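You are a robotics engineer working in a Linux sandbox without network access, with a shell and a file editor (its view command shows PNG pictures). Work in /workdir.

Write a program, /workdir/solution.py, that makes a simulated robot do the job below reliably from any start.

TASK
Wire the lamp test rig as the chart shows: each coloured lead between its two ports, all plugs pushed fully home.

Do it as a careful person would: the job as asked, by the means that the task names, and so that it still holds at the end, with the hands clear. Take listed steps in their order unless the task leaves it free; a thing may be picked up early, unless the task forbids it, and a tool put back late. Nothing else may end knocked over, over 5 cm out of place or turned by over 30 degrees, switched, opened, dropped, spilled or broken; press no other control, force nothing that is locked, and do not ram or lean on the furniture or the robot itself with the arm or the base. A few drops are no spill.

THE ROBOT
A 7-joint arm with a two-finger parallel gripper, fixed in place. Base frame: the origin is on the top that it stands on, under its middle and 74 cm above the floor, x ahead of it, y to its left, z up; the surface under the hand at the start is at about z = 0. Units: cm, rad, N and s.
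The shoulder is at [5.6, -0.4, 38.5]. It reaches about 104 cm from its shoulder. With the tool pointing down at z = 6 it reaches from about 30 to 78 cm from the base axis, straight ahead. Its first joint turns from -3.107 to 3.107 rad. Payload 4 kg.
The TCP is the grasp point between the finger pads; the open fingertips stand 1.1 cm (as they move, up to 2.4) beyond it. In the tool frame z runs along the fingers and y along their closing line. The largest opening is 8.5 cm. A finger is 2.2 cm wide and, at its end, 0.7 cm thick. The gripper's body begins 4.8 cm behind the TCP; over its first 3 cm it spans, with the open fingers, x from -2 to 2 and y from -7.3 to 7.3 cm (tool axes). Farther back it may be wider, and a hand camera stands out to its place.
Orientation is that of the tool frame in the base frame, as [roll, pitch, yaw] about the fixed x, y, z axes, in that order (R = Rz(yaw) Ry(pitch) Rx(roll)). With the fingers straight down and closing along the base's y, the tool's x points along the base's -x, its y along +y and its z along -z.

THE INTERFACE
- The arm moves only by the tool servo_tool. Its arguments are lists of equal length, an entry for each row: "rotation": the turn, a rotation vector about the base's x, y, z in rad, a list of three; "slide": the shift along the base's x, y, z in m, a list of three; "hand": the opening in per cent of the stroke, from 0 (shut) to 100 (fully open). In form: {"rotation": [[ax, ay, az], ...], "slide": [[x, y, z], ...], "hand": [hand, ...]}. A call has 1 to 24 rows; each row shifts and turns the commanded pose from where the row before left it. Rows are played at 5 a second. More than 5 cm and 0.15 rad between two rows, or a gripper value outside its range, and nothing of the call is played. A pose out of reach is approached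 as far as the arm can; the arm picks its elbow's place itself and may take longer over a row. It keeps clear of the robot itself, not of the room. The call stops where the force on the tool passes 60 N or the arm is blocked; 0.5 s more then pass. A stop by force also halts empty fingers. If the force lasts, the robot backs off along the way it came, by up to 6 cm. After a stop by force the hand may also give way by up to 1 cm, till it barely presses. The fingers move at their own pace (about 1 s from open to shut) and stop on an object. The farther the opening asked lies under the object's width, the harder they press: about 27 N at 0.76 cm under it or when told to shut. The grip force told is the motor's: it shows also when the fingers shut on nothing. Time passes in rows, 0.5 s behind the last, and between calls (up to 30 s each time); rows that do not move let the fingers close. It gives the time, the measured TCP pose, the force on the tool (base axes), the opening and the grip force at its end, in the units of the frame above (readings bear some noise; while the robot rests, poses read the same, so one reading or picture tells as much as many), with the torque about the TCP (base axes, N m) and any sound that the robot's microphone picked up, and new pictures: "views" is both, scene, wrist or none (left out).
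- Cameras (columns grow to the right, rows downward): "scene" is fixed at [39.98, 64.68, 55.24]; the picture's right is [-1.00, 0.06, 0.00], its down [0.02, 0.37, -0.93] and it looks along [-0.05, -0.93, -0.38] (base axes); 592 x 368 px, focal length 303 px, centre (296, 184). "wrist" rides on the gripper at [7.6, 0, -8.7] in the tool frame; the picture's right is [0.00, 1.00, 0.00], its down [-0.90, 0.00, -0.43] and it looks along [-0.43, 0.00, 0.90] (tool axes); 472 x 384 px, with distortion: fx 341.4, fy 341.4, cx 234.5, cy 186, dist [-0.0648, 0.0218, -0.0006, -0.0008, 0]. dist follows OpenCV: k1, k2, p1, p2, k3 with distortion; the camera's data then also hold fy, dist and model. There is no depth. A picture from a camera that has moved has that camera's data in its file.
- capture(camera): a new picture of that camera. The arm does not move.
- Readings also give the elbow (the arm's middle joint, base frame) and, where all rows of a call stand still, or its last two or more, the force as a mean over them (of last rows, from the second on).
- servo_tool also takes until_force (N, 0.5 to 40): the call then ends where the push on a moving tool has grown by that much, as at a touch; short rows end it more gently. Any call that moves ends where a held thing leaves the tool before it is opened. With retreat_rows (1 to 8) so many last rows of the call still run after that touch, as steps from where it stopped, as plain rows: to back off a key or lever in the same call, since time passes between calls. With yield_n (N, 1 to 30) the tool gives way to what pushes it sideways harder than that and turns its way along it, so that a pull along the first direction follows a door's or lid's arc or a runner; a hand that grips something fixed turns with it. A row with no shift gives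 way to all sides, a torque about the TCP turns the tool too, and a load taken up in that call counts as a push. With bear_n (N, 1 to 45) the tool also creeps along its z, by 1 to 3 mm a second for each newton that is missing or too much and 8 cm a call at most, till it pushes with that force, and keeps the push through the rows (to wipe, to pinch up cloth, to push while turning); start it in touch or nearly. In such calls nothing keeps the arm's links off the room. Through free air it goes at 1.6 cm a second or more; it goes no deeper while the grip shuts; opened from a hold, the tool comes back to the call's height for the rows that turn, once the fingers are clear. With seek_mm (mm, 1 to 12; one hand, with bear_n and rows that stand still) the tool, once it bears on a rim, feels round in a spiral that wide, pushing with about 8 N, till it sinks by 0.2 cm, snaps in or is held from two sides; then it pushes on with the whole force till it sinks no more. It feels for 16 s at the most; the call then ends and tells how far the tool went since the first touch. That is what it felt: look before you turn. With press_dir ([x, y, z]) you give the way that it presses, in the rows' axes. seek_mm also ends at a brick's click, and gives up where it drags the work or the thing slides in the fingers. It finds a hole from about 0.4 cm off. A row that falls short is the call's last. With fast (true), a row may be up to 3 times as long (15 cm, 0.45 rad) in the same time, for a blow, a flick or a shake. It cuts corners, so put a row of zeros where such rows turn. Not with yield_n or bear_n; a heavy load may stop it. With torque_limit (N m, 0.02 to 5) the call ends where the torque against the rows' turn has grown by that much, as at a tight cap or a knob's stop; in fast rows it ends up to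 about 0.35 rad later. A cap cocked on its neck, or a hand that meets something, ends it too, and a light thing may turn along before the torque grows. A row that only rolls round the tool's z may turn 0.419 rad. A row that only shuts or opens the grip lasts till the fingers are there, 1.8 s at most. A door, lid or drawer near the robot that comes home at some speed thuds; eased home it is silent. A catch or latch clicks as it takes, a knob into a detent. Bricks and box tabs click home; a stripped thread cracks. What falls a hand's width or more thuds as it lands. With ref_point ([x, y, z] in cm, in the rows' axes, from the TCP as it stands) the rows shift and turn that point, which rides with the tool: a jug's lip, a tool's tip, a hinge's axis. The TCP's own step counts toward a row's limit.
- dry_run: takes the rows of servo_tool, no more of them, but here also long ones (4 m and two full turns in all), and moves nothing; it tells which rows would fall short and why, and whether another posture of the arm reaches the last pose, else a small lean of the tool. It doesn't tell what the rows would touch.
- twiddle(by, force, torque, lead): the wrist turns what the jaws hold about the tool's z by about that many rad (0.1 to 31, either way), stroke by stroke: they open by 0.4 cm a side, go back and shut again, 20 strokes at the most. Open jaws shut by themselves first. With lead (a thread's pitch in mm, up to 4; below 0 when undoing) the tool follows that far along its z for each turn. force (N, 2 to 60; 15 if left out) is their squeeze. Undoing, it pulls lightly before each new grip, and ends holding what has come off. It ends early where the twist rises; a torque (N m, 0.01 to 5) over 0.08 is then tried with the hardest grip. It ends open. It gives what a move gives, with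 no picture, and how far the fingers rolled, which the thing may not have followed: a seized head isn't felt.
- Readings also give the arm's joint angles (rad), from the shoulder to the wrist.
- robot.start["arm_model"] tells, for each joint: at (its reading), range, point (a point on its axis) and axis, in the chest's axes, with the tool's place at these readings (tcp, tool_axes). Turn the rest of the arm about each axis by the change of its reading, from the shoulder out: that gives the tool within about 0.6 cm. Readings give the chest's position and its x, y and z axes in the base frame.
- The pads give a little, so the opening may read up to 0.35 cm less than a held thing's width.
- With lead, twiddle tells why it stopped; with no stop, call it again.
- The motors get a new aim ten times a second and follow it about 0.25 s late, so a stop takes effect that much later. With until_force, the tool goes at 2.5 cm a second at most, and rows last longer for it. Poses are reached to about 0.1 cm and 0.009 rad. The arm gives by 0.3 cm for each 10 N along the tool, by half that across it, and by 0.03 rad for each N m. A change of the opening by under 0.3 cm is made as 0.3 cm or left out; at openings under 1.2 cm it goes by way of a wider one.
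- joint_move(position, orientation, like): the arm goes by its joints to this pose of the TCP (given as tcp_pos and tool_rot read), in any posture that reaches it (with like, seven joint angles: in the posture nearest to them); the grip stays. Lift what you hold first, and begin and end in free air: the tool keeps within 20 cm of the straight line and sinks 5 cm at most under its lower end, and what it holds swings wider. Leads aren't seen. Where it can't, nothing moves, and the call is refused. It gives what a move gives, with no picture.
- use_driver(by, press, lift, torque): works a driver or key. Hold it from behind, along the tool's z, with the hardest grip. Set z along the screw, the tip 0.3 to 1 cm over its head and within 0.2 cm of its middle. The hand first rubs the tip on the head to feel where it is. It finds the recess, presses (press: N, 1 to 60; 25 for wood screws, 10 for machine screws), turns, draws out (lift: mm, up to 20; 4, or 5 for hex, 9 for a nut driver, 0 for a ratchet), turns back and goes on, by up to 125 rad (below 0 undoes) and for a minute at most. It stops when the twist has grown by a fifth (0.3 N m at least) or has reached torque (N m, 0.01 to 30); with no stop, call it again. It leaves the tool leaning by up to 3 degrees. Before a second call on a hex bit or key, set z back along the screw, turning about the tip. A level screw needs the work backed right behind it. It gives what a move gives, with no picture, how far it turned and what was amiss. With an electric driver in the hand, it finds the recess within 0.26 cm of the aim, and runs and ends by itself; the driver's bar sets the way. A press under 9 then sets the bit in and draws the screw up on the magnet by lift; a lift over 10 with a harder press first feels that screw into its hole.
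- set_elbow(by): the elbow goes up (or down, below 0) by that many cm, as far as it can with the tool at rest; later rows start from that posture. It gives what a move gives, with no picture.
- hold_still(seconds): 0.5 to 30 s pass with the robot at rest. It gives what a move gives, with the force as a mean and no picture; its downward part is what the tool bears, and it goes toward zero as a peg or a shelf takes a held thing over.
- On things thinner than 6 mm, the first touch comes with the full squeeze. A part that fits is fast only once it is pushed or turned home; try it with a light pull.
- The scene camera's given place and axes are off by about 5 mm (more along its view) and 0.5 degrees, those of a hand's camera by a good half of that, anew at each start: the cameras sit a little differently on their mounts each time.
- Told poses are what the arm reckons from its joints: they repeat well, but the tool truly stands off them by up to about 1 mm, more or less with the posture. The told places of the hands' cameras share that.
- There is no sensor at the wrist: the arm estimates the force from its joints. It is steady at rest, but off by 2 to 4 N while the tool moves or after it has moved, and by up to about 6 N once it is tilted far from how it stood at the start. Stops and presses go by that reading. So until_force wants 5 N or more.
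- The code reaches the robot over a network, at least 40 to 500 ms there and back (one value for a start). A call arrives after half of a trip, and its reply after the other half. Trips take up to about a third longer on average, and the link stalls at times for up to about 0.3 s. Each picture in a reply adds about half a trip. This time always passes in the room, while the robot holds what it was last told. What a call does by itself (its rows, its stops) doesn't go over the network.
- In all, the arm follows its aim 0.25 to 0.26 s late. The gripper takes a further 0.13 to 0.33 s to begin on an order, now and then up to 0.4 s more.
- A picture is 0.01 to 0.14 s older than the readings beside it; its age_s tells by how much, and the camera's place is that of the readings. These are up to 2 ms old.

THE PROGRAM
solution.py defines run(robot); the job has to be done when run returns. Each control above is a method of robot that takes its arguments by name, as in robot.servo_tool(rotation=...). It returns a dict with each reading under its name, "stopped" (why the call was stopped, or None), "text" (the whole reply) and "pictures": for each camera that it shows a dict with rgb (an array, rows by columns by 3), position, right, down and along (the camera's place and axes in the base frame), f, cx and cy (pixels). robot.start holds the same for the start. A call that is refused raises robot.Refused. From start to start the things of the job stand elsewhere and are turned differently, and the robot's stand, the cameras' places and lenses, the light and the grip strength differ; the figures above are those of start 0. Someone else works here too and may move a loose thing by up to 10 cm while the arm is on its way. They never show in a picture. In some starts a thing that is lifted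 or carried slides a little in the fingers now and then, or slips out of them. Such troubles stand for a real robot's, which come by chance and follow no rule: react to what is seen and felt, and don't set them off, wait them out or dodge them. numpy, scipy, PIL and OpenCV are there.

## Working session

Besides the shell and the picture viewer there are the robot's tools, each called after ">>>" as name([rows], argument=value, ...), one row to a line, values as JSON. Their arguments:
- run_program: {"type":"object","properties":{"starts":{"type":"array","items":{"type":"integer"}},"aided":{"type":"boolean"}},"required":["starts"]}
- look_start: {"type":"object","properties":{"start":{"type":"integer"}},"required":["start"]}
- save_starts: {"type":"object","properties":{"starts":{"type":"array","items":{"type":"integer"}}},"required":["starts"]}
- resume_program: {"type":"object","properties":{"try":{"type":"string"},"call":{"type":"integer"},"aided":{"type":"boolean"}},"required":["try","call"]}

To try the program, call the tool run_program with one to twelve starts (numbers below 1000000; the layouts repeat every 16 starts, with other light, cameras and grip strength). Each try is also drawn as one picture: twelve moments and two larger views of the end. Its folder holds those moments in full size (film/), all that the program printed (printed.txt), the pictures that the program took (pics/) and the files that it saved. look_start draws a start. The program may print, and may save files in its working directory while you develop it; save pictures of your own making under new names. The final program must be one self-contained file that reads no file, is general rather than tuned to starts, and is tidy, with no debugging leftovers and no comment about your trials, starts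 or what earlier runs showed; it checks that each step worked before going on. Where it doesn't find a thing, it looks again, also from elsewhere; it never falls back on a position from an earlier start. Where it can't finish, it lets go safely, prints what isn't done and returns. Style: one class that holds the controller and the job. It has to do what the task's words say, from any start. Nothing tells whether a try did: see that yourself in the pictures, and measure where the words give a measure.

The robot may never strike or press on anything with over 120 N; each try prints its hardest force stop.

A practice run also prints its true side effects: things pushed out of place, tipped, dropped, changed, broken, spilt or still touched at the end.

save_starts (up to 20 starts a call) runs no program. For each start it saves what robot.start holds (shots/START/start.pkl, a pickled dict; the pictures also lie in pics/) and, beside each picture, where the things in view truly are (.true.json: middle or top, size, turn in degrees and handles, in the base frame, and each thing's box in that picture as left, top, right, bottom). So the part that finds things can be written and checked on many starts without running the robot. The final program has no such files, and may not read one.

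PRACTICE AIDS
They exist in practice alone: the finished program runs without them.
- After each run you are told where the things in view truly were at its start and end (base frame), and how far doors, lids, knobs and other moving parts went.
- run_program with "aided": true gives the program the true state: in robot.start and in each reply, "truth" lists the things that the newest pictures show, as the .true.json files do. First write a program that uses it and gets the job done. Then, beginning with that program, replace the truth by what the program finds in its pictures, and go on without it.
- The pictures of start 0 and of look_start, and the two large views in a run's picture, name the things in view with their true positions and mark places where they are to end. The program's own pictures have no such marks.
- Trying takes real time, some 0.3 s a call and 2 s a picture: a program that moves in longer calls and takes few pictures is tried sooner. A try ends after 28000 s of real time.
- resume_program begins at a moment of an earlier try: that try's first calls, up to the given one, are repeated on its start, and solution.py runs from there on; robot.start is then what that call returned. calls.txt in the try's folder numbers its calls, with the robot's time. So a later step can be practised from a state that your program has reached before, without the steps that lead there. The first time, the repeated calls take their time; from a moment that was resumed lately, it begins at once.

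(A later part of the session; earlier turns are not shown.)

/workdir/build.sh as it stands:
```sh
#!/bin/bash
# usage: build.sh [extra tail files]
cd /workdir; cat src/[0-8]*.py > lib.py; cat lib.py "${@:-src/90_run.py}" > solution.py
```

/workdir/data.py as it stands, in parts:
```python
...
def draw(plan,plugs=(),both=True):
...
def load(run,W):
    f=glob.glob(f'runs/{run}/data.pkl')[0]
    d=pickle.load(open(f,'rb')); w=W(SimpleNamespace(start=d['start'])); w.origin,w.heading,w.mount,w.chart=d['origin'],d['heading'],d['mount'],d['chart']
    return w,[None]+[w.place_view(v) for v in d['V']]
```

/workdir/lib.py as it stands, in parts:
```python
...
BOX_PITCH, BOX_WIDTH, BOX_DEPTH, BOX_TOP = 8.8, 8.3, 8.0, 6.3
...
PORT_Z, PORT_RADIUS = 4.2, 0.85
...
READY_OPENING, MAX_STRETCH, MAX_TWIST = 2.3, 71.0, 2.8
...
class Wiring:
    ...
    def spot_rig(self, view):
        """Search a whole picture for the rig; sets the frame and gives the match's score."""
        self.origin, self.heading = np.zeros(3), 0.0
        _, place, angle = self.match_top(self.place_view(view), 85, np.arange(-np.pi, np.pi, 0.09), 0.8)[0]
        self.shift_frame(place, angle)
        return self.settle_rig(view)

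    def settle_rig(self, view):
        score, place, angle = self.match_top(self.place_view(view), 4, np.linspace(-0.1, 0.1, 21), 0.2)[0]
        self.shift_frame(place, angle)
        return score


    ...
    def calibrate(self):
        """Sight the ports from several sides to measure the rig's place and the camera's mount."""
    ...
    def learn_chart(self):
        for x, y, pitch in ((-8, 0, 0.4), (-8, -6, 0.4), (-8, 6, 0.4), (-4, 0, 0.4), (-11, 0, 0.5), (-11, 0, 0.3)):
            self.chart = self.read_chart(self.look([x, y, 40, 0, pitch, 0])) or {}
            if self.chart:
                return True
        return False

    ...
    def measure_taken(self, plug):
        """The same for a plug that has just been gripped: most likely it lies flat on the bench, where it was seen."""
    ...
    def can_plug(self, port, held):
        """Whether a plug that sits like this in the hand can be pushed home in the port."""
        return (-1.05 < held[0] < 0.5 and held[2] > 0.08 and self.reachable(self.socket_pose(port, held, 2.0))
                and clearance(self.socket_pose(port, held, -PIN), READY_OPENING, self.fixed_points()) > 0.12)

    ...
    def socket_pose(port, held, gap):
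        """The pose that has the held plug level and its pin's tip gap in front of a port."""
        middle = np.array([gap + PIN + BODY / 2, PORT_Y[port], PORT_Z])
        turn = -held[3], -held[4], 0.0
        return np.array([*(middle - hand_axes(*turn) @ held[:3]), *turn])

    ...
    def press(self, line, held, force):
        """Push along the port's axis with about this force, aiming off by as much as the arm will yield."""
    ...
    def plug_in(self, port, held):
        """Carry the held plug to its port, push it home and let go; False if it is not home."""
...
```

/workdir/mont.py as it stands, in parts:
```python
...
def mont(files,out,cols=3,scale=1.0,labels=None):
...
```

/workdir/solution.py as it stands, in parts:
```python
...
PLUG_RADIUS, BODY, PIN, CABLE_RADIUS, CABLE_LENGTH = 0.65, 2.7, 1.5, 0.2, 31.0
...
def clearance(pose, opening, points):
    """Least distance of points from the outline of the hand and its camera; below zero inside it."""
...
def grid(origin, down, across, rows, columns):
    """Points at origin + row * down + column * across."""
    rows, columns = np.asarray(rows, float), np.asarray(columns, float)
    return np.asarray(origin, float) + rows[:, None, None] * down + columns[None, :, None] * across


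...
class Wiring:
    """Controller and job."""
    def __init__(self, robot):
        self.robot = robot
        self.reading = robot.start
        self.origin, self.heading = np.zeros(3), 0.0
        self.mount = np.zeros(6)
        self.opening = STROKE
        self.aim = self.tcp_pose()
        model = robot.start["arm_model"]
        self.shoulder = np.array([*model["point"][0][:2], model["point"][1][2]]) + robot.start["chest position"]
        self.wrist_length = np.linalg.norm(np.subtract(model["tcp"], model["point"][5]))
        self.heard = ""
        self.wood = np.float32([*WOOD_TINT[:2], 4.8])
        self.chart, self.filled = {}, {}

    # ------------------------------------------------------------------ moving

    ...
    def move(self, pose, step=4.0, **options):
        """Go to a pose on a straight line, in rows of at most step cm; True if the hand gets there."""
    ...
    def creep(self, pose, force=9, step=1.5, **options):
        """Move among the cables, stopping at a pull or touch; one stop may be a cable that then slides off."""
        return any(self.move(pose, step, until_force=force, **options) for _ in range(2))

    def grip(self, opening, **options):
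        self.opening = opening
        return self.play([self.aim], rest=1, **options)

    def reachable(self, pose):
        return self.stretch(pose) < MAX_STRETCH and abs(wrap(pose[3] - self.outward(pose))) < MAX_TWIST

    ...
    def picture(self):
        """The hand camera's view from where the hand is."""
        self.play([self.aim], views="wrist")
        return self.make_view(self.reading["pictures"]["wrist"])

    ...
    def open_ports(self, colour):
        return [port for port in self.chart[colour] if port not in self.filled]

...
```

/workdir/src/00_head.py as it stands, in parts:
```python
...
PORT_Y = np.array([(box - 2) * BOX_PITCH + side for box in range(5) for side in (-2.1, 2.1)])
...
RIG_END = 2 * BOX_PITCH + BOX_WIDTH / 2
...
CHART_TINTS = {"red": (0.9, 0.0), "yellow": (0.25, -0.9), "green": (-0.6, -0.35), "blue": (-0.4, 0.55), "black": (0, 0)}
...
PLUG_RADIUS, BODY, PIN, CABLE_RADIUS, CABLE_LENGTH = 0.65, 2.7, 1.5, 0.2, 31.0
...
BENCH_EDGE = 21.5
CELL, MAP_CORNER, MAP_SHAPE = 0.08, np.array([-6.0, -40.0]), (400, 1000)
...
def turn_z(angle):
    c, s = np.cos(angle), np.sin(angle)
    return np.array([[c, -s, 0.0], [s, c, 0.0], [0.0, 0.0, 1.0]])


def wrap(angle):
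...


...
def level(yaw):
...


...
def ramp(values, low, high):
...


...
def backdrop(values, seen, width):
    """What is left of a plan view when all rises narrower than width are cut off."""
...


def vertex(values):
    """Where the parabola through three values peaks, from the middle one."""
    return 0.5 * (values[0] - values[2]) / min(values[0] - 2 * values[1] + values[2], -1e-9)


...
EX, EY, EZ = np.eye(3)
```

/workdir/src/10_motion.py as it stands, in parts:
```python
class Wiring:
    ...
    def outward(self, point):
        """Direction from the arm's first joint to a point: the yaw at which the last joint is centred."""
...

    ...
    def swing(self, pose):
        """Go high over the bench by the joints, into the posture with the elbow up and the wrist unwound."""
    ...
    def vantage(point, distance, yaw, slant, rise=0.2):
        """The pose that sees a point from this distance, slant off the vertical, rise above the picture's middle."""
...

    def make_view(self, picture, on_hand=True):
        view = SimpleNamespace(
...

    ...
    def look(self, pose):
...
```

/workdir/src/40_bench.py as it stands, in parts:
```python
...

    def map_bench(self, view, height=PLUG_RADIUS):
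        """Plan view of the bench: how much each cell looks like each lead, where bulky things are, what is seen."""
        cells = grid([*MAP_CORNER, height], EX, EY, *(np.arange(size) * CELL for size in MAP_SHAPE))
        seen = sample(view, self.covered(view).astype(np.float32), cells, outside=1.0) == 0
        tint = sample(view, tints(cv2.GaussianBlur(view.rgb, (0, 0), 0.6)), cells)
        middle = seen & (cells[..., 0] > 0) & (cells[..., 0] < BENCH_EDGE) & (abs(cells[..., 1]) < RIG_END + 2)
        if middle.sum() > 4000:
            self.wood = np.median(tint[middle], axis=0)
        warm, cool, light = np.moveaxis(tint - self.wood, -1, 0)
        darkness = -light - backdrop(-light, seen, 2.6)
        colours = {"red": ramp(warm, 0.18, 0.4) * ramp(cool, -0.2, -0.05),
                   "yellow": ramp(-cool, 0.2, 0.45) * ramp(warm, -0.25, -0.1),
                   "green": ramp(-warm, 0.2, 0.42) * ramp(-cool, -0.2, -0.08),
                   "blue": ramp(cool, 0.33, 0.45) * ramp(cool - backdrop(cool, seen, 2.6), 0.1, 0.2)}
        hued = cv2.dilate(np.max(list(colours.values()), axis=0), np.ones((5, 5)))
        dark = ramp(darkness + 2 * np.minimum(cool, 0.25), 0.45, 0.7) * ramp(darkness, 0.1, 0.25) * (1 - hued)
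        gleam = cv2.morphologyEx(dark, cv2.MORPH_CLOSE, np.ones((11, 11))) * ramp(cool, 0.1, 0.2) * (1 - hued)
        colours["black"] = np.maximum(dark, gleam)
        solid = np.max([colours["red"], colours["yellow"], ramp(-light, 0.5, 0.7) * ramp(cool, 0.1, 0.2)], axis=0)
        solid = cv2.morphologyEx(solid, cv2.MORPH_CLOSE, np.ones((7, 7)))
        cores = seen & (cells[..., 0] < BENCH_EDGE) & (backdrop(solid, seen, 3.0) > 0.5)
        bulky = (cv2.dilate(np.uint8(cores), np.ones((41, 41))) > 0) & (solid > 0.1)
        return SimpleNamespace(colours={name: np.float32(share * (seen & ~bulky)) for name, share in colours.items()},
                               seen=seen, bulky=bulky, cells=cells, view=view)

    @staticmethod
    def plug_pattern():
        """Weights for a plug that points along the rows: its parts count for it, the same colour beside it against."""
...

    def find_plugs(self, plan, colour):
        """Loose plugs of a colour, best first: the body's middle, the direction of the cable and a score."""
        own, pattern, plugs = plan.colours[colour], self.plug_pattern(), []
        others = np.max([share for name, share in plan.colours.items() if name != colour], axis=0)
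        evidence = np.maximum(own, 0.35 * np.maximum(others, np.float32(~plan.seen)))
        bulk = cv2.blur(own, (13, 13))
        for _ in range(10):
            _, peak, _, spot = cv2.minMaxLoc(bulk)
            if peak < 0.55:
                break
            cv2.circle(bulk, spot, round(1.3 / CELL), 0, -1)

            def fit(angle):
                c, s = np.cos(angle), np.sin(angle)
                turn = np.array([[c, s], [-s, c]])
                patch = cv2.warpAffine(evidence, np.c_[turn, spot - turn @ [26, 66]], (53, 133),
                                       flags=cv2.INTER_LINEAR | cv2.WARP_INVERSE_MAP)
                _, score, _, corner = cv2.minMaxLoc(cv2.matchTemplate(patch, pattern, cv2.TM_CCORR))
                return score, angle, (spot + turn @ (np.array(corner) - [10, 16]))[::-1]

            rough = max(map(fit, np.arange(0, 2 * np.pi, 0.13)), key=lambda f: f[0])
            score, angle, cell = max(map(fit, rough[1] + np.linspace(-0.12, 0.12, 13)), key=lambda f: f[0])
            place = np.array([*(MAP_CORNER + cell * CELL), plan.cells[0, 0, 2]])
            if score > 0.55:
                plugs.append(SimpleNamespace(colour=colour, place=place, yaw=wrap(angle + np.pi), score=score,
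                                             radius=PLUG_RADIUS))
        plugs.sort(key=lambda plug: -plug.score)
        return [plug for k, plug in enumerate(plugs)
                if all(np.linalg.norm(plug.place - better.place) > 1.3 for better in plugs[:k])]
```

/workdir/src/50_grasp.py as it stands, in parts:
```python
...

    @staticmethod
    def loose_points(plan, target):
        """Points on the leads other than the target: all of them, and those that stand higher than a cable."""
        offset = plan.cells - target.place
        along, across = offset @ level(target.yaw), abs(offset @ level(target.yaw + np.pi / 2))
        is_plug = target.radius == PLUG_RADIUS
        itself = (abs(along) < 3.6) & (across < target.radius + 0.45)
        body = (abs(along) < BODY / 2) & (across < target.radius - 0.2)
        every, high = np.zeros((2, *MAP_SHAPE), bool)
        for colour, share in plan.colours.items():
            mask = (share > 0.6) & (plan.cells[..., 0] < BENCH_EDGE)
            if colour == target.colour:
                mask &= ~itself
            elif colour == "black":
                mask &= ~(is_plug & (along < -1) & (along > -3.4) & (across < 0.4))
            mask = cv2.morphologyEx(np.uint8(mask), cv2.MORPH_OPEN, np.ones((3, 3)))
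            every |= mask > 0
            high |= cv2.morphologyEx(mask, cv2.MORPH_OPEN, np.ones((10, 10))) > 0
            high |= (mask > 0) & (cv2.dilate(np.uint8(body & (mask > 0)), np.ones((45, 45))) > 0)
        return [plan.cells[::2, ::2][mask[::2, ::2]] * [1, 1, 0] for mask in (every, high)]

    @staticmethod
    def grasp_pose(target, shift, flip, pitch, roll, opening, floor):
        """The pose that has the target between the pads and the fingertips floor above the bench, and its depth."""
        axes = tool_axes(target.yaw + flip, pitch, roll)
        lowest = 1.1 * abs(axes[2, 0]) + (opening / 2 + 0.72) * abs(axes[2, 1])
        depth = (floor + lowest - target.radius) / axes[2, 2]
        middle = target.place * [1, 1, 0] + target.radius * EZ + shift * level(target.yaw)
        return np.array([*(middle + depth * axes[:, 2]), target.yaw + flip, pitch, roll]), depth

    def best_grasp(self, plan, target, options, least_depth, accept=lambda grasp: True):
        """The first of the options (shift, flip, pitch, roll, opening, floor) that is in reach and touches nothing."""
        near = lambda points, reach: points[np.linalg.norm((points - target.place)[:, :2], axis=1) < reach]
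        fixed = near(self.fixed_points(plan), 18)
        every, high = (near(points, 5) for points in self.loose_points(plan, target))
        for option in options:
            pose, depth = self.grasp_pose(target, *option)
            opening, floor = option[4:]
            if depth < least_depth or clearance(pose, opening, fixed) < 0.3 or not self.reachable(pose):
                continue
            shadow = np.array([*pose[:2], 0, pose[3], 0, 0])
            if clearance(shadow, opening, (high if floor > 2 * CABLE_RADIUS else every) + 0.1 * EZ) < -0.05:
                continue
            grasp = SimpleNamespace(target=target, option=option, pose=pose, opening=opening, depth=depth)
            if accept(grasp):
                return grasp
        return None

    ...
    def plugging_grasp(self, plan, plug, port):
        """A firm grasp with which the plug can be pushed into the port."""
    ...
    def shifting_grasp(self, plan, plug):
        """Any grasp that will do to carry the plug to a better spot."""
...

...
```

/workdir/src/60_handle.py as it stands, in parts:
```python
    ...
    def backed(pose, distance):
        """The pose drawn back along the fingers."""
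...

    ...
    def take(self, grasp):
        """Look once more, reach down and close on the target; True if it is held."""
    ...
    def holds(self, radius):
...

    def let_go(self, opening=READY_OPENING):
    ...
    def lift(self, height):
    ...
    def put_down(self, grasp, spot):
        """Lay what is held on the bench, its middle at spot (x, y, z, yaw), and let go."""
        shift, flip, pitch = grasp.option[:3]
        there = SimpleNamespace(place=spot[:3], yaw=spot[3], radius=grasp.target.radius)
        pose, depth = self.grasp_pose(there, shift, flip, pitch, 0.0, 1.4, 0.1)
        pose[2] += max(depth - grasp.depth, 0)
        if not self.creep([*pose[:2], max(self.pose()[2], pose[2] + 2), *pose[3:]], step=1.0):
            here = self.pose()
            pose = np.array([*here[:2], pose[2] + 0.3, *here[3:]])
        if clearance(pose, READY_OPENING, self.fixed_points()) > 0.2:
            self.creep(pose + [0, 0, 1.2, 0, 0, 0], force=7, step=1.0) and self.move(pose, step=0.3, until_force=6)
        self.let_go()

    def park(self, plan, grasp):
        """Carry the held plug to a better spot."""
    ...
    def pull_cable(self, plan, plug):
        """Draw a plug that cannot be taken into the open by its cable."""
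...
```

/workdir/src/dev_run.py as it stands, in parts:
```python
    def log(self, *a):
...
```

View /workdir/v/a.png

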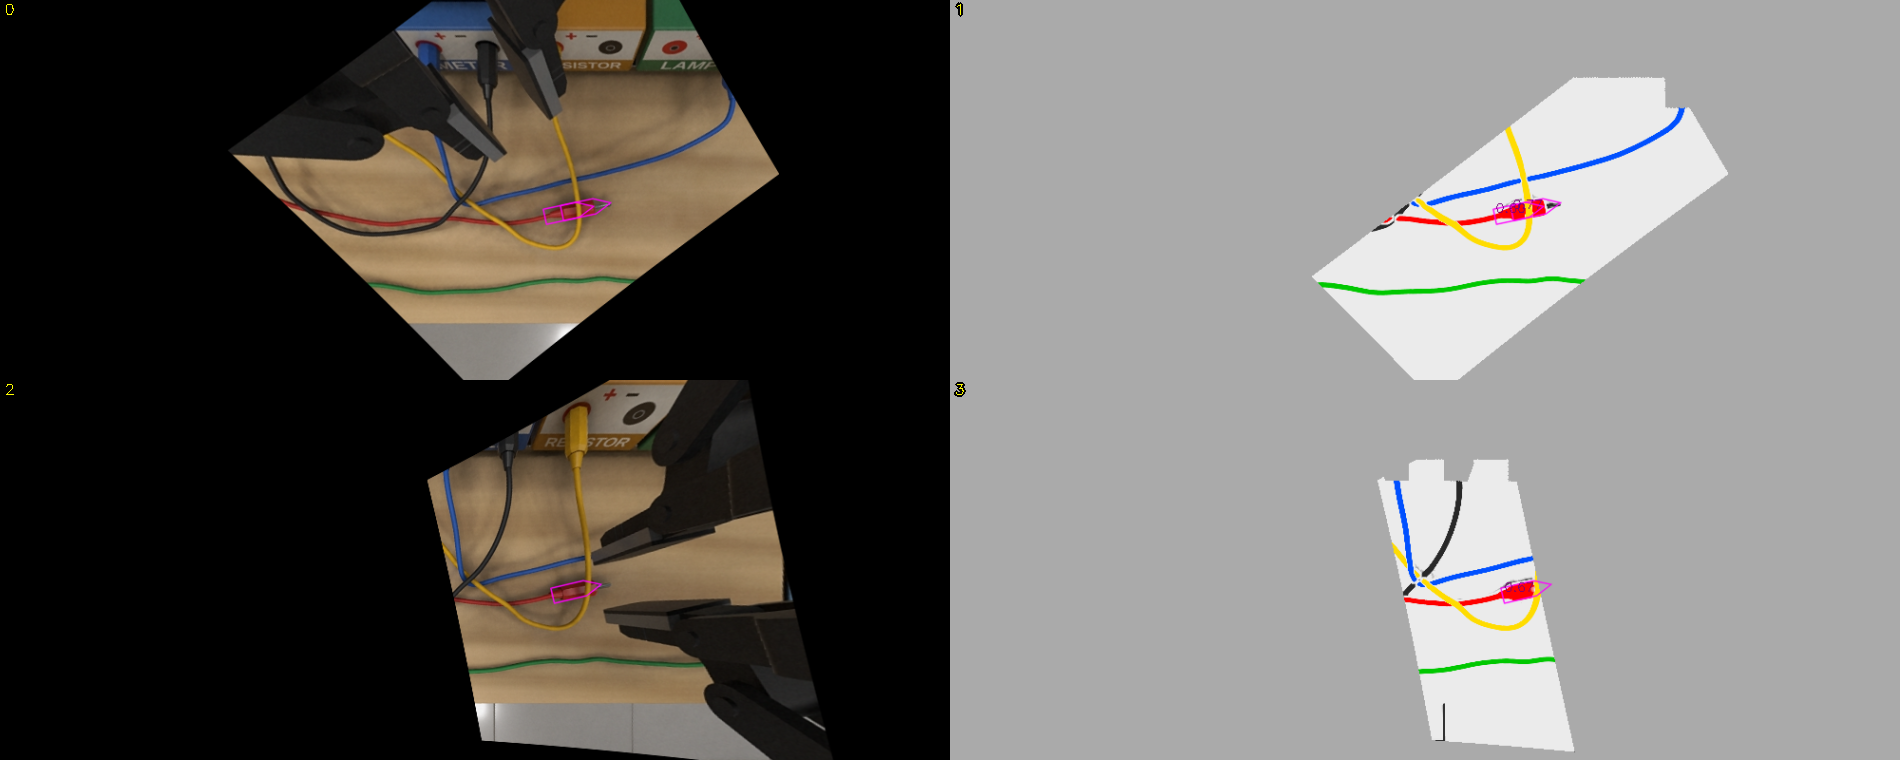

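```bash
cd /workdir && cp -r src old/src_v2 && python - <<'E'
import re
p='src/40_bench.py'; s=open(p).read()
s=s.replace('''        hued = cv2.dilate(np.max(list(colours.values()), axis=0), np.ones((5, 5)))
        dark = ramp(darkness + 2 * np.minimum(cool, 0.25), 0.45, 0.7) * ramp(darkness, 0.1, 0.25) * (1 - hued)
        gleam = cv2.morphologyEx(dark, cv2.MORPH_CLOSE, np.ones((11, 11))) * ramp(cool, 0.1, 0.2) * (1 - hued)
        colours["black"] = np.maximum(dark, gleam)
        solid = np.max([colours["red"], colours["yellow"], ramp(-light, 0.5, 0.7) * ramp(cool, 0.1, 0.2)], axis=0)
        solid = cv2.morphologyEx(solid, cv2.MORPH_CLOSE, np.ones((7, 7)))
        cores = seen & (cells[..., 0] < BENCH_EDGE) & (backdrop(solid, seen, 3.0) > 0.5)
        bulky = (cv2.dilate(np.uint8(cores), np.ones((41, 41))) > 0) & (solid > 0.1)
        return SimpleNamespace(colours={name: np.float32(share * (seen & ~bulky)) for name, share in colours.items()},
                               seen=seen, bulky=bulky, cells=cells, view=view)
''','''        plain = 1 - np.max(list(colours.values()), axis=0)
        colours = {name: share + plain * (fill_gaps(share, 0.7) - share) for name, share in colours.items()}
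        hued = cv2.dilate(np.max(list(colours.values()), axis=0), np.ones((5, 5)))
        dark = ramp(darkness + 2 * np.minimum(cool, 0.25), 0.45, 0.7) * ramp(darkness, 0.1, 0.25) * (1 - hued)
        colours["black"] = np.maximum(dark, fill_gaps(dark, 0.9) * ramp(cool, 0.1, 0.2) * (1 - hued))
        solid = np.max([colours["red"], colours["yellow"], ramp(-light, 0.5, 0.7) * ramp(cool, 0.1, 0.2)], axis=0)
        solid = fill_gaps(solid * (seen & (cells[..., 0] < BENCH_EDGE)), 0.55)
        sighted = np.maximum(cv2.blur(np.float32(seen), (47, 47)), 0.5)
        cores = seen & (cv2.blur(solid, (47, 47)) > 0.78 * sighted)
        bulky = (cv2.dilate(np.uint8(cores), np.ones((57, 57))) > 0) & (solid > 0.1)
        return SimpleNamespace(colours={name: np.float32(share * (seen & ~bulky)) for name, share in colours.items()},
                               seen=seen, bulky=bulky, cells=cells, view=view)
''')
i=s.index('    def find_plugs')
s=s[:i]+'''    def find_plugs(self, plan, colour, region):
        """Loose plugs of a colour in a region: each with the body's middle, the direction of its cable and a score."""
        own, pattern, plugs = plan.colours[colour], self.plug_pattern(), []
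        others = np.max([share for name, share in plan.colours.items() if name != colour], axis=0)
        evidence = np.maximum(own, 0.35 * np.maximum(others, np.float32(~plan.seen)))
        bulk = cv2.blur(own, (13, 13)) * region
        for _ in range(14):
            _, peak, _, spot = cv2.minMaxLoc(bulk)
            if peak < 0.55:
                break
            cv2.circle(bulk, spot, round(1.3 / CELL), 0, -1)

            def fit(angle):
                c, s = np.cos(angle), np.sin(angle)
                turn = np.array([[c, s], [-s, c]])
                patch = cv2.warpAffine(evidence, np.c_[turn, spot - turn @ [26, 66]], (53, 133),
                                       flags=cv2.INTER_LINEAR | cv2.WARP_INVERSE_MAP)
                _, score, _, corner = cv2.minMaxLoc(cv2.matchTemplate(patch, pattern, cv2.TM_CCORR))
                return score, angle, (spot + turn @ (np.array(corner) - [10, 16]))[::-1]

            rough = max(map(fit, np.arange(0, 2 * np.pi, 0.13)), key=lambda f: f[0])
            score, angle, cell = max(map(fit, rough[1] + np.linspace(-0.12, 0.12, 13)), key=lambda f: f[0])
            place = np.array([*(MAP_CORNER + cell * CELL), PLUG_RADIUS])
            if score > 0.62:
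                plugs.append(SimpleNamespace(colour=colour, place=place, yaw=wrap(angle + np.pi), score=score,
                                             radius=PLUG_RADIUS))
        return plugs

    def scan(self, view, earlier=None, focus=None):
        """Plan view with its loose plugs, best first. An earlier one fills its gaps; a focus narrows the search."""
        plan, known = self.map_bench(view), []
        region = True if focus is None else np.linalg.norm(plan.cells - focus, axis=-1) < 8
        if earlier is not None:
            plan.bulky |= earlier.bulky
            plan.colours = {name: np.where(plan.seen, share, earlier.colours[name]) * ~plan.bulky
                            for name, share in plan.colours.items()}
            plan.seen |= earlier.seen
            known = earlier.plugs if focus is None else []
        plan.plugs = []
        for colour in self.chart:
            wanted, ends = len(self.open_ports(colour)), []
            found = self.find_plugs(plan, colour, region) if wanted else []
            for plug in sorted(found + [plug for plug in known if plug.colour == colour], key=lambda plug: -plug.score):
                if len(ends) < wanted and all(np.linalg.norm(plug.place - end.place) > 2.0 for end in ends):
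                    ends.append(plug)
            plan.plugs += ends
        return plan

    def hidden_plug(self, plan, colour):
        """A stand-in for a plug that cannot be seen, at the place where its cable goes out of sight; or None."""
        spots = plan.cells[::2, ::2][plan.colours[colour][::2, ::2] > 0.6]
        spots = spots[(spots[:, 0] < BENCH_EDGE) & (abs(spots[:, 1]) < RIG_END + 8)]
        known = [plug.place for plug in plan.plugs if plug.colour == colour]
        known += [PORT_Y[port] * EY + 3 * EX for port, lead in self.filled.items() if lead == colour]
        best, most = None, 0.0
        for spot in spots[::3]:
            offsets = spots - spot
            offsets = offsets[np.linalg.norm(offsets, axis=1) < 2.5]
            if len(offsets) > 25 and all(np.linalg.norm(spot - place) > 4.5 for place in known):
                onward = offsets.mean(axis=0)
                if np.linalg.norm(onward) > most:
                    yaw, most = np.arctan2(onward[1], onward[0]), np.linalg.norm(onward)
                    best = SimpleNamespace(colour=colour, place=spot - 2.4 * level(yaw), yaw=yaw, radius=PLUG_RADIUS)
        return best if most > 0.8 else None

    def still_there(self, plug):
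        """Whether a new picture shows the plug's colour where the plug was seen, or at least nothing against it."""
        plan = self.map_bench(self.picture())
        offset = (plan.cells - plug.place) @ turn_z(plug.yaw)
        body = plan.seen & (abs(offset[..., 0]) < BODY / 2) & (abs(offset[..., 1]) < PLUG_RADIUS)
        others = np.max([share for name, share in plan.colours.items() if name != plug.colour], axis=0)
        own, bare = plan.colours[plug.colour][body].sum(), (1 - others)[body].sum()
        self.log("   there", own / max(bare, 1), body.sum())
        return bare < 100 or own > 0.45 * bare
'''
s=s.replace('def map_bench(self, view, height=PLUG_RADIUS):','def map_bench(self, view):').replace('[*MAP_CORNER, height]','[*MAP_CORNER, PLUG_RADIUS]')
open(p,'w').write(s)
p='src/00_head.py'; s=open(p).read()
s=s.replace('''def vertex(values):''','''def fill_gaps(values, width):
    """A plan view with all dips narrower than width filled, such as the gleam on a plug."""
    return cv2.morphologyEx(np.float32(values), cv2.MORPH_CLOSE, np.ones((round(width / CELL) | 1,) * 2))


def vertex(values):''')
s=s.replace('''        self.chart, self.filled = {}, {}
''','''        self.chart, self.filled = {}, {}
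        self.setbacks, self.failed_grasps = dict.fromkeys(CHART_TINTS, 0), []
''')
open(p,'w').write(s)
E
cat > t_view.py <<'E'
import sys
from solution import *; from data import *
Wiring.log=lambda s,*a:print(*a)
w,V=load(sys.argv[1],Wiring); ims=[]
for i in map(int,sys.argv[2:]):
    w.filled=V[i].filled; plan=w.scan(V[i]); P=plan.plugs
    print(i,w.wood,[(p.colour,np.round(p.place[:2],1).tolist(),round(float(p.yaw),2),round(p.score,2)) for p in P]); ims+=draw(plan,P)
mont(ims,'v/a.png',2,.8)
E
./build.sh src/dev_run.py; python t_view.py 021_start3 10 11; cp v/a.png v/b.png; python t_view.py 021_start2 16;  python t_view.py 021_start9 30
```

```text
10 [ 0.2  -0.3   4.66] [('red', [10.5, 19.8], -1.54, 0.89), ('red', [10.5, -16.1], 1.6, 0.87), ('black', [14.4, -21.0], 1.58, 0.89), ('black', [15.0, 15.0], -1.56, 0.83), ('yellow', [4.3, 15.7], -1.56, 0.88), ('yellow', [3.9, -20.2], 1.56, 0.87), ('blue', [7.4, 16.0], -1.56, 0.88), ('blue', [7.4, -19.9], 1.58, 0.87), ('green', [18.8, 20.2], -1.56, 0.86), ('green', [18.3, -15.8], 1.6, 0.85)]
11 [ 0.21 -0.29  4.75] [('yellow', [3.9, -20.0], 1.58, 0.85), ('blue', [7.5, -19.8], 1.6, 0.89)]
16 [ 0.19 -0.3   5.02] [('red', [10.6, -15.9], 1.6, 0.73), ('yellow', [1.9, -16.9], 0.96, 0.76), ('blue', [7.0, -20.8], 1.58, 0.73)]
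30 [ 0.15 -0.3   4.97] [('red', [10.5, -15.7], 1.48, 0.83), ('black', [13.6, -19.6], 1.6, 0.88), ('yellow', [9.0, -18.4], 1.5, 0.86)]
```

View /workdir/v/b.png

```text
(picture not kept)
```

```bash
cd /workdir && grep -n "def " src/40_bench.py src/50_grasp.py src/60_handle.py src/80_job.py | cut -c1-120
```

```text
src/40_bench.py:4:    def covered(self, view):
src/40_bench.py:19:    def map_bench(self, view):
src/40_bench.py:47:    def plug_pattern():
src/40_bench.py:59:    def find_plugs(self, plan, colour, region):
src/40_bench.py:71:            def fit(angle):
src/40_bench.py:87:    def scan(self, view, earlier=None, focus=None):
src/40_bench.py:107:    def hidden_plug(self, plan, colour):
src/40_bench.py:124:    def still_there(self, plug):
src/50_grasp.py:4:    def fixed_points(self, plan=None):
src/50_grasp.py:20:    def loose_points(plan, target):
src/50_grasp.py:41:    def grasp_pose(target, shift, flip, pitch, roll, opening, floor):
src/50_grasp.py:49:    def best_grasp(self, plan, target, options, least_depth, accept=lambda grasp: True):
src/50_grasp.py:67:    def can_plug(self, port, held):
src/50_grasp.py:72:    def plugging_grasp(self, plan, plug, port):
src/50_grasp.py:74:        def fits(grasp):
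src/50_grasp.py:83:    def shifting_grasp(self, plan, plug):
src/50_grasp.py:90:    def cable_grasp(self, plan, plug):
src/50_grasp.py:111:    def anchor(self, colour):
src/50_grasp.py:115:    def parking_spot(self, plan, plug):
src/50_grasp.py:121:        def merit(pose):
src/60_handle.py:5:    def backed(pose, distance):
src/60_handle.py:9:    def find_again(self, view, plug, reach):
src/60_handle.py:16:    def take(self, grasp):
src/60_handle.py:41:    def holds(self, radius):
src/60_handle.py:45:    def let_go(self, opening=READY_OPENING):
src/60_handle.py:49:    def lift(self, height):
src/60_handle.py:53:    def put_down(self, grasp, spot):
src/60_handle.py:66:    def park(self, plan, grasp):
src/60_handle.py:73:    def pull_cable(self, plan, plug):
src/80_job.py:4:    def open_ports(self, colour):
src/80_job.py:7:    def survey(self):
src/80_job.py:13:    def choose(self, plan, plugs):
src/80_job.py:15:        def urgency(colour):
src/80_job.py:29:        def merit(k):
src/80_job.py:37:    def step(self):
src/80_job.py:68:    def merge(wide, close):
src/80_job.py:74:    def run(self):
```

```bash
cd /workdir && python - <<'E'
p='src/50_grasp.py'; s=open(p).read()
s=s.replace('''        return [plan.cells[::2, ::2][mask[::2, ::2]] * [1, 1, 0] for mask in (every, high)]
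''','''        plugs = [grid(plug.place, level(plug.yaw), level(plug.yaw + np.pi / 2), np.arange(-2.8, 2.3, 0.3), [-0.2, 0.2])
                 for plug in plan.plugs if plug is not target]
        return [np.concatenate([plan.cells[::2, ::2][mask[::2, ::2]], np.reshape(plugs, (-1, 3))]) * [1, 1, 0]
                for mask in (every, high)]
''')
s=s.replace('''    def grasp_pose(target, shift, flip, pitch, roll, opening, floor):''','''    def grasp_pose(target, shift, turn, pitch, roll, opening, floor):''')
s=s.replace('target.yaw + flip','target.yaw + turn').replace('(shift, flip, pitch, roll, opening, floor)','(shift, turn, pitch, roll, opening, floor)')
s=s.replace('''            if depth < least_depth or clearance(pose, opening, fixed) < 0.3 or not self.reachable(pose):
                continue
''','''            if depth < least_depth or any(np.linalg.norm(pose[:2] - failed[:2]) < 0.45 for failed in self.failed_grasps):
                continue
            if clearance(pose, opening, fixed) < 0.3 or not self.reachable(pose):
                continue
''')
i=s.index('    def cable_grasp'); j=s.index('    def anchor')
s=s[:i]+'''    @staticmethod
    def cable_pieces(plan, plug):
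        """Follow the plug's cable in steps of 1 cm; the pieces that can be seen, each with its length from the plug."""
        spots = plan.cells[(plan.colours[plug.colour] > 0.6) & (plan.cells[..., 0] < BENCH_EDGE - 1)][:, :2]
        place, heading, pieces = plug.place[:2] + 2.4 * level(plug.yaw)[:2], plug.yaw, []
        for length in range(1, 19):
            ahead = spots - place
            ahead = ahead[(abs(np.linalg.norm(ahead, axis=1) - 1) < 0.15) & (ahead @ level(heading)[:2] > 0.75)]
            if len(ahead) > 3:
                heading = np.arctan2(*ahead.mean(axis=0)[::-1])
            place = place + level(heading)[:2]
            if len(ahead) > 3:
                pieces.append(SimpleNamespace(colour=plug.colour, place=np.array([*place, CABLE_RADIUS]), yaw=heading,
                                              radius=CABLE_RADIUS, length=length))
        return pieces

    def cable_grasp(self, plan, plug):
        """A pinch on the plug's cable, as near to the plug as there is room; at a pinch, on top of other cables."""
        pieces = self.cable_pieces(plan, plug)
        for floor in (0.02, 0.42):
            options = sorted(((0.0, flip + skew, pitch, 0.0, 1.5 + 2.2 * abs(np.tan(skew)), floor) for flip, skew, pitch
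                              in product((0, np.pi), (0, 0.3, -0.3, 0.6, -0.6), (0, 0.12, -0.12, 0.24, -0.24))),
                             key=lambda o: 0.02 * abs(o[1]) + abs(o[2]) + 0.2 * o[4])
            for piece in pieces:
                grasp = self.best_grasp(plan, piece, options, -0.08 - floor)
                if grasp:
                    return grasp
        return None

'''+s[j:]
s=s.replace("as near to the plug as there is room; at a pinch, on top of other cables.","as near to the plug as there is room, else where it lies over other cables.")
open(p,'w').write(s)

p='src/60_handle.py'; s=open(p).read()
i=s.index('    def find_again'); j=s.index('    def holds')
s=s[:i]+'''    def take(self, grasp):
        """Look once more, reach down and close on the target; True if it is held."""
        target, pose = grasp.target, grasp.pose
        self.opening = grasp.opening
        if self.creep(self.backed(pose, 7.5), rest=2) and (target.radius == CABLE_RADIUS or self.still_there(target)):
            if self.creep(self.backed(pose, 1.5), force=7, step=1.0, rest=1):
                self.move(pose, step=0.25, until_force=6, rest=1)
            self.log("short", self.pose()[2] - pose[2])
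            if self.pose()[2] < pose[2] + 0.5 + max(grasp.depth, 0):
                self.grip(0.0)
                self.log("grip", self.pose() - pose, self.reading["grip_width"], self.reading["grip_force"])
                if self.holds(target.radius):
                    return True
            self.log("take failed", self.pose()[2] - pose[2], self.reading["grip_width"])
            self.let_go(grasp.opening)
        self.log("no take")
        self.failed_grasps.append(pose)
        return False

'''+s[j:]
s=s.replace('''        shift, flip, pitch = grasp.option[:3]
        there = SimpleNamespace(place=spot[:3], yaw=spot[3], radius=grasp.target.radius)
        pose, depth = self.grasp_pose(there, shift, flip, pitch, 0.0, 1.4, 0.1)
''','''        shift, turn, pitch = grasp.option[:3]
        there = SimpleNamespace(place=spot[:3], yaw=spot[3], radius=grasp.target.radius)
        pose, depth = self.grasp_pose(there, shift, np.pi * (turn > np.pi / 2), pitch, 0.0, 1.4, 0.1)
''')
i=s.index('    def pull_cable')
s=s[:i]+'''    def pull_cable(self, plan, plug):
        """Draw a plug that cannot be taken into the open by its cable; False if there is no room to pinch it."""
        grasp = self.cable_grasp(plan, plug)
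        if grasp is None:
            return False
        piece, anchor = grasp.target, self.anchor(plug.colour)
        goal = piece.place + 6 * level(piece.yaw) + (5 if plug.place[0] < 12 else -6) * EX
        goal = np.array([np.clip(goal[0], 9, BENCH_EDGE - 3), np.clip(goal[1], -RIG_END + 2, RIG_END - 2), 0])
        if anchor is not None:
            goal = anchor + (goal - anchor) * min(1, (CABLE_LENGTH - 4 - piece.length) / np.linalg.norm(goal - anchor))
        self.log("pull", piece.place, piece.length, np.array(grasp.option), goal)
        if self.take(grasp):
            self.lift(2.0)
            yaw = np.arctan2(*(goal - plug.place)[1::-1])
            self.put_down(grasp, np.array([*goal, piece.yaw + np.clip(wrap(yaw - piece.yaw), -0.8, 0.8)]))
        return True
'''
open(p,'w').write(s)
E
cat > t_x.py <<'E'
from solution import *; from data import *
Wiring.log=lambda s,*a:print(*a)
for run,i,port in (('021_start2',16,3),('021_start12',18,3),('021_start12',16,3),('021_start9',30,3),('021_start13',16,6),('021_start13',50,2),('021_start15',16,2),('021_start15',43,6)):
    w,V=load(run,Wiring); w.filled=V[i].filled; col=[c for c,p in w.chart.items() if port in p][0]
    wide=w.scan(V[i-1]); p0=min((p for p in wide.plugs if p.colour==col),key=lambda p:np.linalg.norm(p.place-V[i].position))
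    plan=w.scan(V[i],wide,p0.place); plug=[p for p in plan.plugs if p.colour==col][0]
    print(run,plug.place,round(plug.yaw,2))
    for g in (w.plugging_grasp(plan,plug,port),w.shifting_grasp(plan,plug),w.cable_grasp(plan,plug)):
        print('   ',g and (np.array(g.option),round(g.depth,2),getattr(g.target,'length',0)))
E
./build.sh src/dev_run.py; time python t_x.py
```

```text
021_start2 [  1.88 -16.93   0.65] 0.96Traceback (most recent call last):
  File "/workdir/t_x.py", line 8, in <module>
    for g in (w.plugging_grasp(plan,plug,port),w.shifting_grasp(plan,plug),w.cable_grasp(plan,plug)):
              ~~~~~~~~~~~~~~~~^^^^^^^^^^^^^^^^
  File "/workdir/solution.py", line 729, in plugging_grasp
    return self.best_grasp(plan, plug, options, 0.15, fits)
           ~~~~~~~~~~~~~~~^^^^^^^^^^^^^^^^^^^^^^^^^^^^^^^^^
  File "/workdir/solution.py", line 703, in best_grasp
    if depth < least_depth or any(np.linalg.norm(pose[:2] - failed[:2]) < 0.45 for failed in self.failed_grasps):
                                                                                             ^^^^^^^^^^^^^^^^^^
AttributeError: 'Wiring' object has no attribute 'failed_grasps'. Did you mean: 'cable_grasp'?

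real	0m2.342s
user	0m2.276s
sys	0m0.173s
```

```bash
cd /workdir && tail -18 src/00_head.py; grep -n "fill_gaps" src/*.py | cut -c1-100; grep -n "failed_grasps\|setbacks" src/*.py | cut -c1-140; wc -l solution.py; ls src
```

```text
    """A plan view with all dips narrower than width filled, such as the gleam on a plug."""
    return cv2.morphologyEx(np.float32(values), cv2.MORPH_CLOSE, np.ones((round(width / CELL) | 1,) * 2))


def vertex(values):
    """Where the parabola through three values peaks, from the middle one."""
    return 0.5 * (values[0] - values[2]) / min(values[0] - 2 * values[1] + values[2], -1e-9)


def tints(rgb):
    """Log red/green, log blue/green and log brightness; shade changes only the last."""
    rgb = rgb.astype(np.float32) + 6
    return np.stack([np.log(rgb[..., 0] / rgb[..., 1]), np.log(rgb[..., 2] / rgb[..., 1]), np.log(rgb.mean(-1))], -1)


EX, EY, EZ = np.eye(3)


src/00_head.py:131:def fill_gaps(values, width):
src/40_bench.py:34:        colours = {name: share + plain * (fill_gaps(share, 0.7) - share) for name
src/40_bench.py:37:        colours["black"] = np.maximum(dark, fill_gaps(dark, 0.9) * ramp(cool, 0.1
src/40_bench.py:39:        solid = fill_gaps(solid * (seen & (cells[..., 0] < BENCH_EDGE)), 0.55)
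src/50_grasp.py:60:            if depth < least_depth or any(np.linalg.norm(pose[:2] - failed[:2]) < 0.45 for failed in self.failed_grasps):
src/60_handle.py:25:        self.failed_grasps.append(pose)
src/80_job.py:19:            return nearest + 10 * long_loop - 30 * (len(self.open_ports(colour)) == 1) + 4 * self.setbacks[colour]
src/80_job.py:65:        self.setbacks[plug.colour] = 0 if done else self.setbacks[plug.colour] + 1
src/80_job.py:81:        self.setbacks = dict.fromkeys(self.chart, 0)
1069 solution.py
00_head.py
10_motion.py
20_rig.py
25_ports.py
30_chart.py
40_bench.py
45_measure.py
50_grasp.py
60_handle.py
70_insert.py
80_job.py
dev_base.py
dev_cap.py
dev_collect.py
dev_run.py
dev_seek.py
```

```bash
cd /workdir && python - <<'E'
p='src/10_motion.py'; s=open(p).read()
s=s.replace('''        self.chart, self.filled = {}, {}
''','''        self.chart, self.filled = {}, {}
        self.setbacks, self.failed_grasps = dict.fromkeys(CHART_TINTS, 0), []
''')
open(p,'w').write(s)
p='src/40_bench.py'; s=open(p).read()
i=s.index('    def still_there')
s=s[:i]+'''    def shows(self, plan, plug):
        """Whether a plan view has the plug's colour where the plug was seen, as far as that place is in sight."""
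        offset = (plan.cells - plug.place) @ turn_z(plug.yaw)
        body = plan.seen & (abs(offset[..., 0]) < BODY / 2) & (abs(offset[..., 1]) < PLUG_RADIUS)
        others = np.max([share for name, share in plan.colours.items() if name != plug.colour], axis=0)
        own, bare = plan.colours[plug.colour][body].sum(), (1 - others)[body].sum()
        self.log("   there", own / max(bare, 1), body.sum())
        return bare < 100 or own > 0.45 * bare
'''
open(p,'w').write(s)
p='src/60_handle.py'; s=open(p).read()
s=s.replace('''        if self.creep(self.backed(pose, 7.5), rest=2) and (target.radius == CABLE_RADIUS or self.still_there(target)):
''','''        above = self.creep(self.backed(pose, 7.5), rest=2)
        if above and (target.radius == CABLE_RADIUS or self.shows(self.map_bench(self.picture()), target)):
''')
open(p,'w').write(s)
E
cat > src/80_job.py <<'E'

    # ------------------------------------------------------------------ the job

    def open_ports(self, colour):
        return [port for port in self.chart[colour] if port not in self.filled]

    def survey(self):
        """Plan view of the bench with its loose plugs; while some are missing, it looks from more places."""
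        plan = None
        for x, y, distance, slant in ((10, 0, 48, 0.08), (5, -12, 32, 0.5), (5, 12, 32, 0.5),
                                      (12, -22, 38, 0), (12, 22, 38, 0)):
            pose = self.vantage(np.array([x, y, 0.0]), distance, 0, slant)
            if plan is None or self.reachable(pose):
                plan = self.scan(self.look(pose), plan)
            if len(plan.plugs) + len(self.filled) == len(PORT_Y):
                break
        return plan

    def choose(self, plan):
        """The next plug and its port: finish a begun lead, else clear the bench from the rig outward."""
        def urgency(plug):
            first, second = self.chart[plug.colour]
            long_loop = abs(PORT_Y[first] - PORT_Y[second]) < 10 and plug.place[0] > 6
            begun = len(self.open_ports(plug.colour)) == 1
            return plug.place[0] + 10 * long_loop - 30 * begun + 5 * self.setbacks[plug.colour]

        colour = min(plan.plugs, key=urgency).colour
        ports = self.open_ports(colour)
        ends = sorted((plug for plug in plan.plugs if plug.colour == colour), key=lambda plug: plug.place[1])
        if len(ends) == 1:
            return ends[0], min(ports, key=lambda port: abs(PORT_Y[port] - ends[0].place[1]))
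        ease = [2 if self.plugging_grasp(plan, end, port) else 1 if self.shifting_grasp(plan, end) else 0
                for end, port in zip(ends, ports)]

        def merit(k):
            """The end that is easier to take; the other is to be dragged along only if that does it good."""
            span = np.linalg.norm(ends[1 - k].place[:2] - [8, PORT_Y[ports[k]]])
            return 15 * ease[k] + (span if ease[1 - k] < 2 or PORT_Y[ports[1]] - PORT_Y[ports[0]] < 10 else -span)

        k = max((0, 1), key=merit)
        return ends[k], ports[k]

    def close_in(self, wide, plug):
        """Plan view from close above a plug, from several sides if need be, and the plug in it; None if it is gone."""
        for yaw, slant in ((self.outward(plug.place), 0.0), (0.0, 0.35), (plug.yaw, 0.3)):
            pose = self.vantage(plug.place, 24, yaw, slant)
            if slant == 0 or self.reachable(pose):
                plan = self.scan(self.look(pose), wide, plug.place)
                for other in plan.plugs:
                    if other.colour == plug.colour and np.linalg.norm(other.place - plug.place) < 3:
                        return plan, other
        return plan, plug if self.shows(plan, plug) else None

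    def advance(self, wide):
        """Put one plug into its port, or else move it to where it can be taken better."""
        plug, port = self.choose(wide)
        self.setbacks[plug.colour] += 1
        plan, plug = self.close_in(wide, plug)
        if plug is None:
            self.log("lost")
            return
        self.log("==", plug.colour, port, plug.place, plug.yaw, plug.score)
        grasp = self.plugging_grasp(plan, plug, port) or self.shifting_grasp(plan, plug)
        if grasp is None:
            if not self.pull_cable(plan, plug):
                self.log("stuck")
                self.setbacks[plug.colour] += 8
            return
        self.log("grasp", np.array(grasp.option), grasp.depth)
        if not self.take(grasp):
            return
        shift, turn = grasp.option[:2]
        held = self.measure_taken(plug) if turn == 0 and abs(shift) < 1 else None
        if held is not None and self.can_plug(port, held) and self.plug_in(port, held):
            self.filled[port] = plug.colour
            self.setbacks, self.failed_grasps = dict.fromkeys(self.chart, 0), []
        elif self.holds(PLUG_RADIUS):
            self.park(plan, grasp)
        else:
            self.log("dropped", self.reading["grip_width"])
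            self.let_go()

    def inspect(self):
        for box in range(5):
            self.look(self.vantage(np.array([2.0, (box - 2) * BOX_PITCH, PORT_Z]), 25, 0, 0.3))
            self.log("inspect")

    def run(self):
        self.spot_rig(self.make_view(self.robot.start["pictures"]["scene"], on_hand=False))
        overview = np.array([6.0, 0, 40, 0, 0, 0])
        self.swing(overview)
        self.settle_rig(self.look(overview))
        self.log("chart", self.learn_chart(), "cal", self.calibrate(), self.mount)
        self.grip(READY_OPENING)
        for _ in range(50):
            plan = self.survey()
            if not plan.plugs:
                break
            self.advance(plan)
        self.inspect()
        self.survey()
        self.log("filled", self.filled)
E
./build.sh src/dev_run.py; time python t_x.py
```

```text
021_start2 [  1.88 -16.93   0.65] 0.96
    None
    None
    (array([ 0.  , -0.3 ,  0.24,  0.  ,  2.18,  0.02]), np.float64(-0.08), 1)
021_start12 [  8.91 -11.45   0.65] 0.61
    None
    (array([-0.6 ,  0.  ,  0.  , -0.  ,  1.8 ,  0.46]), np.float64(0.19), 0)
    (array([ 0.  , -0.6 ,  0.24,  0.  ,  3.01,  0.02]), np.float64(-0.08), 1)
021_start12 [  1.99 -17.71   0.65] 0.95
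    None
    None
    (array([ 0.  , -0.3 ,  0.24,  0.  ,  2.18,  0.02]), np.float64(-0.08), 1)
021_start9 [  8.96 -18.4    0.65] 1.5
    None
    (array([-1.2 ,  0.  ,  0.  , -0.  ,  2.3 ,  0.08]), np.float64(0.57), 0)
    (array([0.  , 0.  , 0.12, 0.  , 1.5 , 0.02]), np.float64(0.05), 8)
021_start13 [ 3.29 18.61  0.65] -1.17
    None
    (array([ 0.  ,  0.  ,  0.2 , -0.21,  1.8 ,  0.08]), np.float64(0.02), 0)
    (array([0.  , 0.3 , 0.24, 0.  , 2.18, 0.02]), np.float64(-0.08), 1)
021_start13 [11.62  8.64  0.65] -1.36
    None
    (array([ 1.7 ,  0.  ,  0.  , -0.  ,  2.3 ,  0.08]), np.float64(0.57), 0)
    (array([0.  , 0.  , 0.  , 0.  , 1.5 , 0.02]), np.float64(0.18), 1)
021_start15 [1.31 7.78 0.65] -1.28
    None
    None
    (array([0.  , 0.  , 0.  , 0.  , 1.5 , 0.02]), np.float64(0.18), 12)
021_start15 [ 1.84 15.95  0.65] -1.23
    None
    None
    (array([0.  , 0.6 , 0.24, 0.  , 3.01, 0.02]), np.float64(-0.08), 2)
real	0m15.596s
user	0m15.229s
sys	0m0.443s
```

```bash
cd /workdir && cat > src/dev_proud.py <<'E'

_rng = np.random.default_rng()
_press = Wiring.press
_push = Wiring.push_home
def _lazy(self, port, held, by_touch):
    if _rng.random() > 0.25: return _push(self, port, held, by_touch)
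    line = self.socket_pose(port, held, 0.0)
    self.creep(self.socket_pose(port, held, 0.6), step=0.5, rest=2)
    self.move(self.socket_pose(port, held, -0.3), step=0.15, until_force=6, rest=2)
    for force in (6, 8, 11, 14)[:_rng.integers(2, 5)]:
        self.press(line, held, force)
    self.press(line, held, 0)
    self.log("PROUD", port, line[0] - self.pose()[0])
    return True
Wiring.push_home = _lazy
E
./build.sh src/dev_run.py src/dev_proud.py
```

```text
(no output)
```

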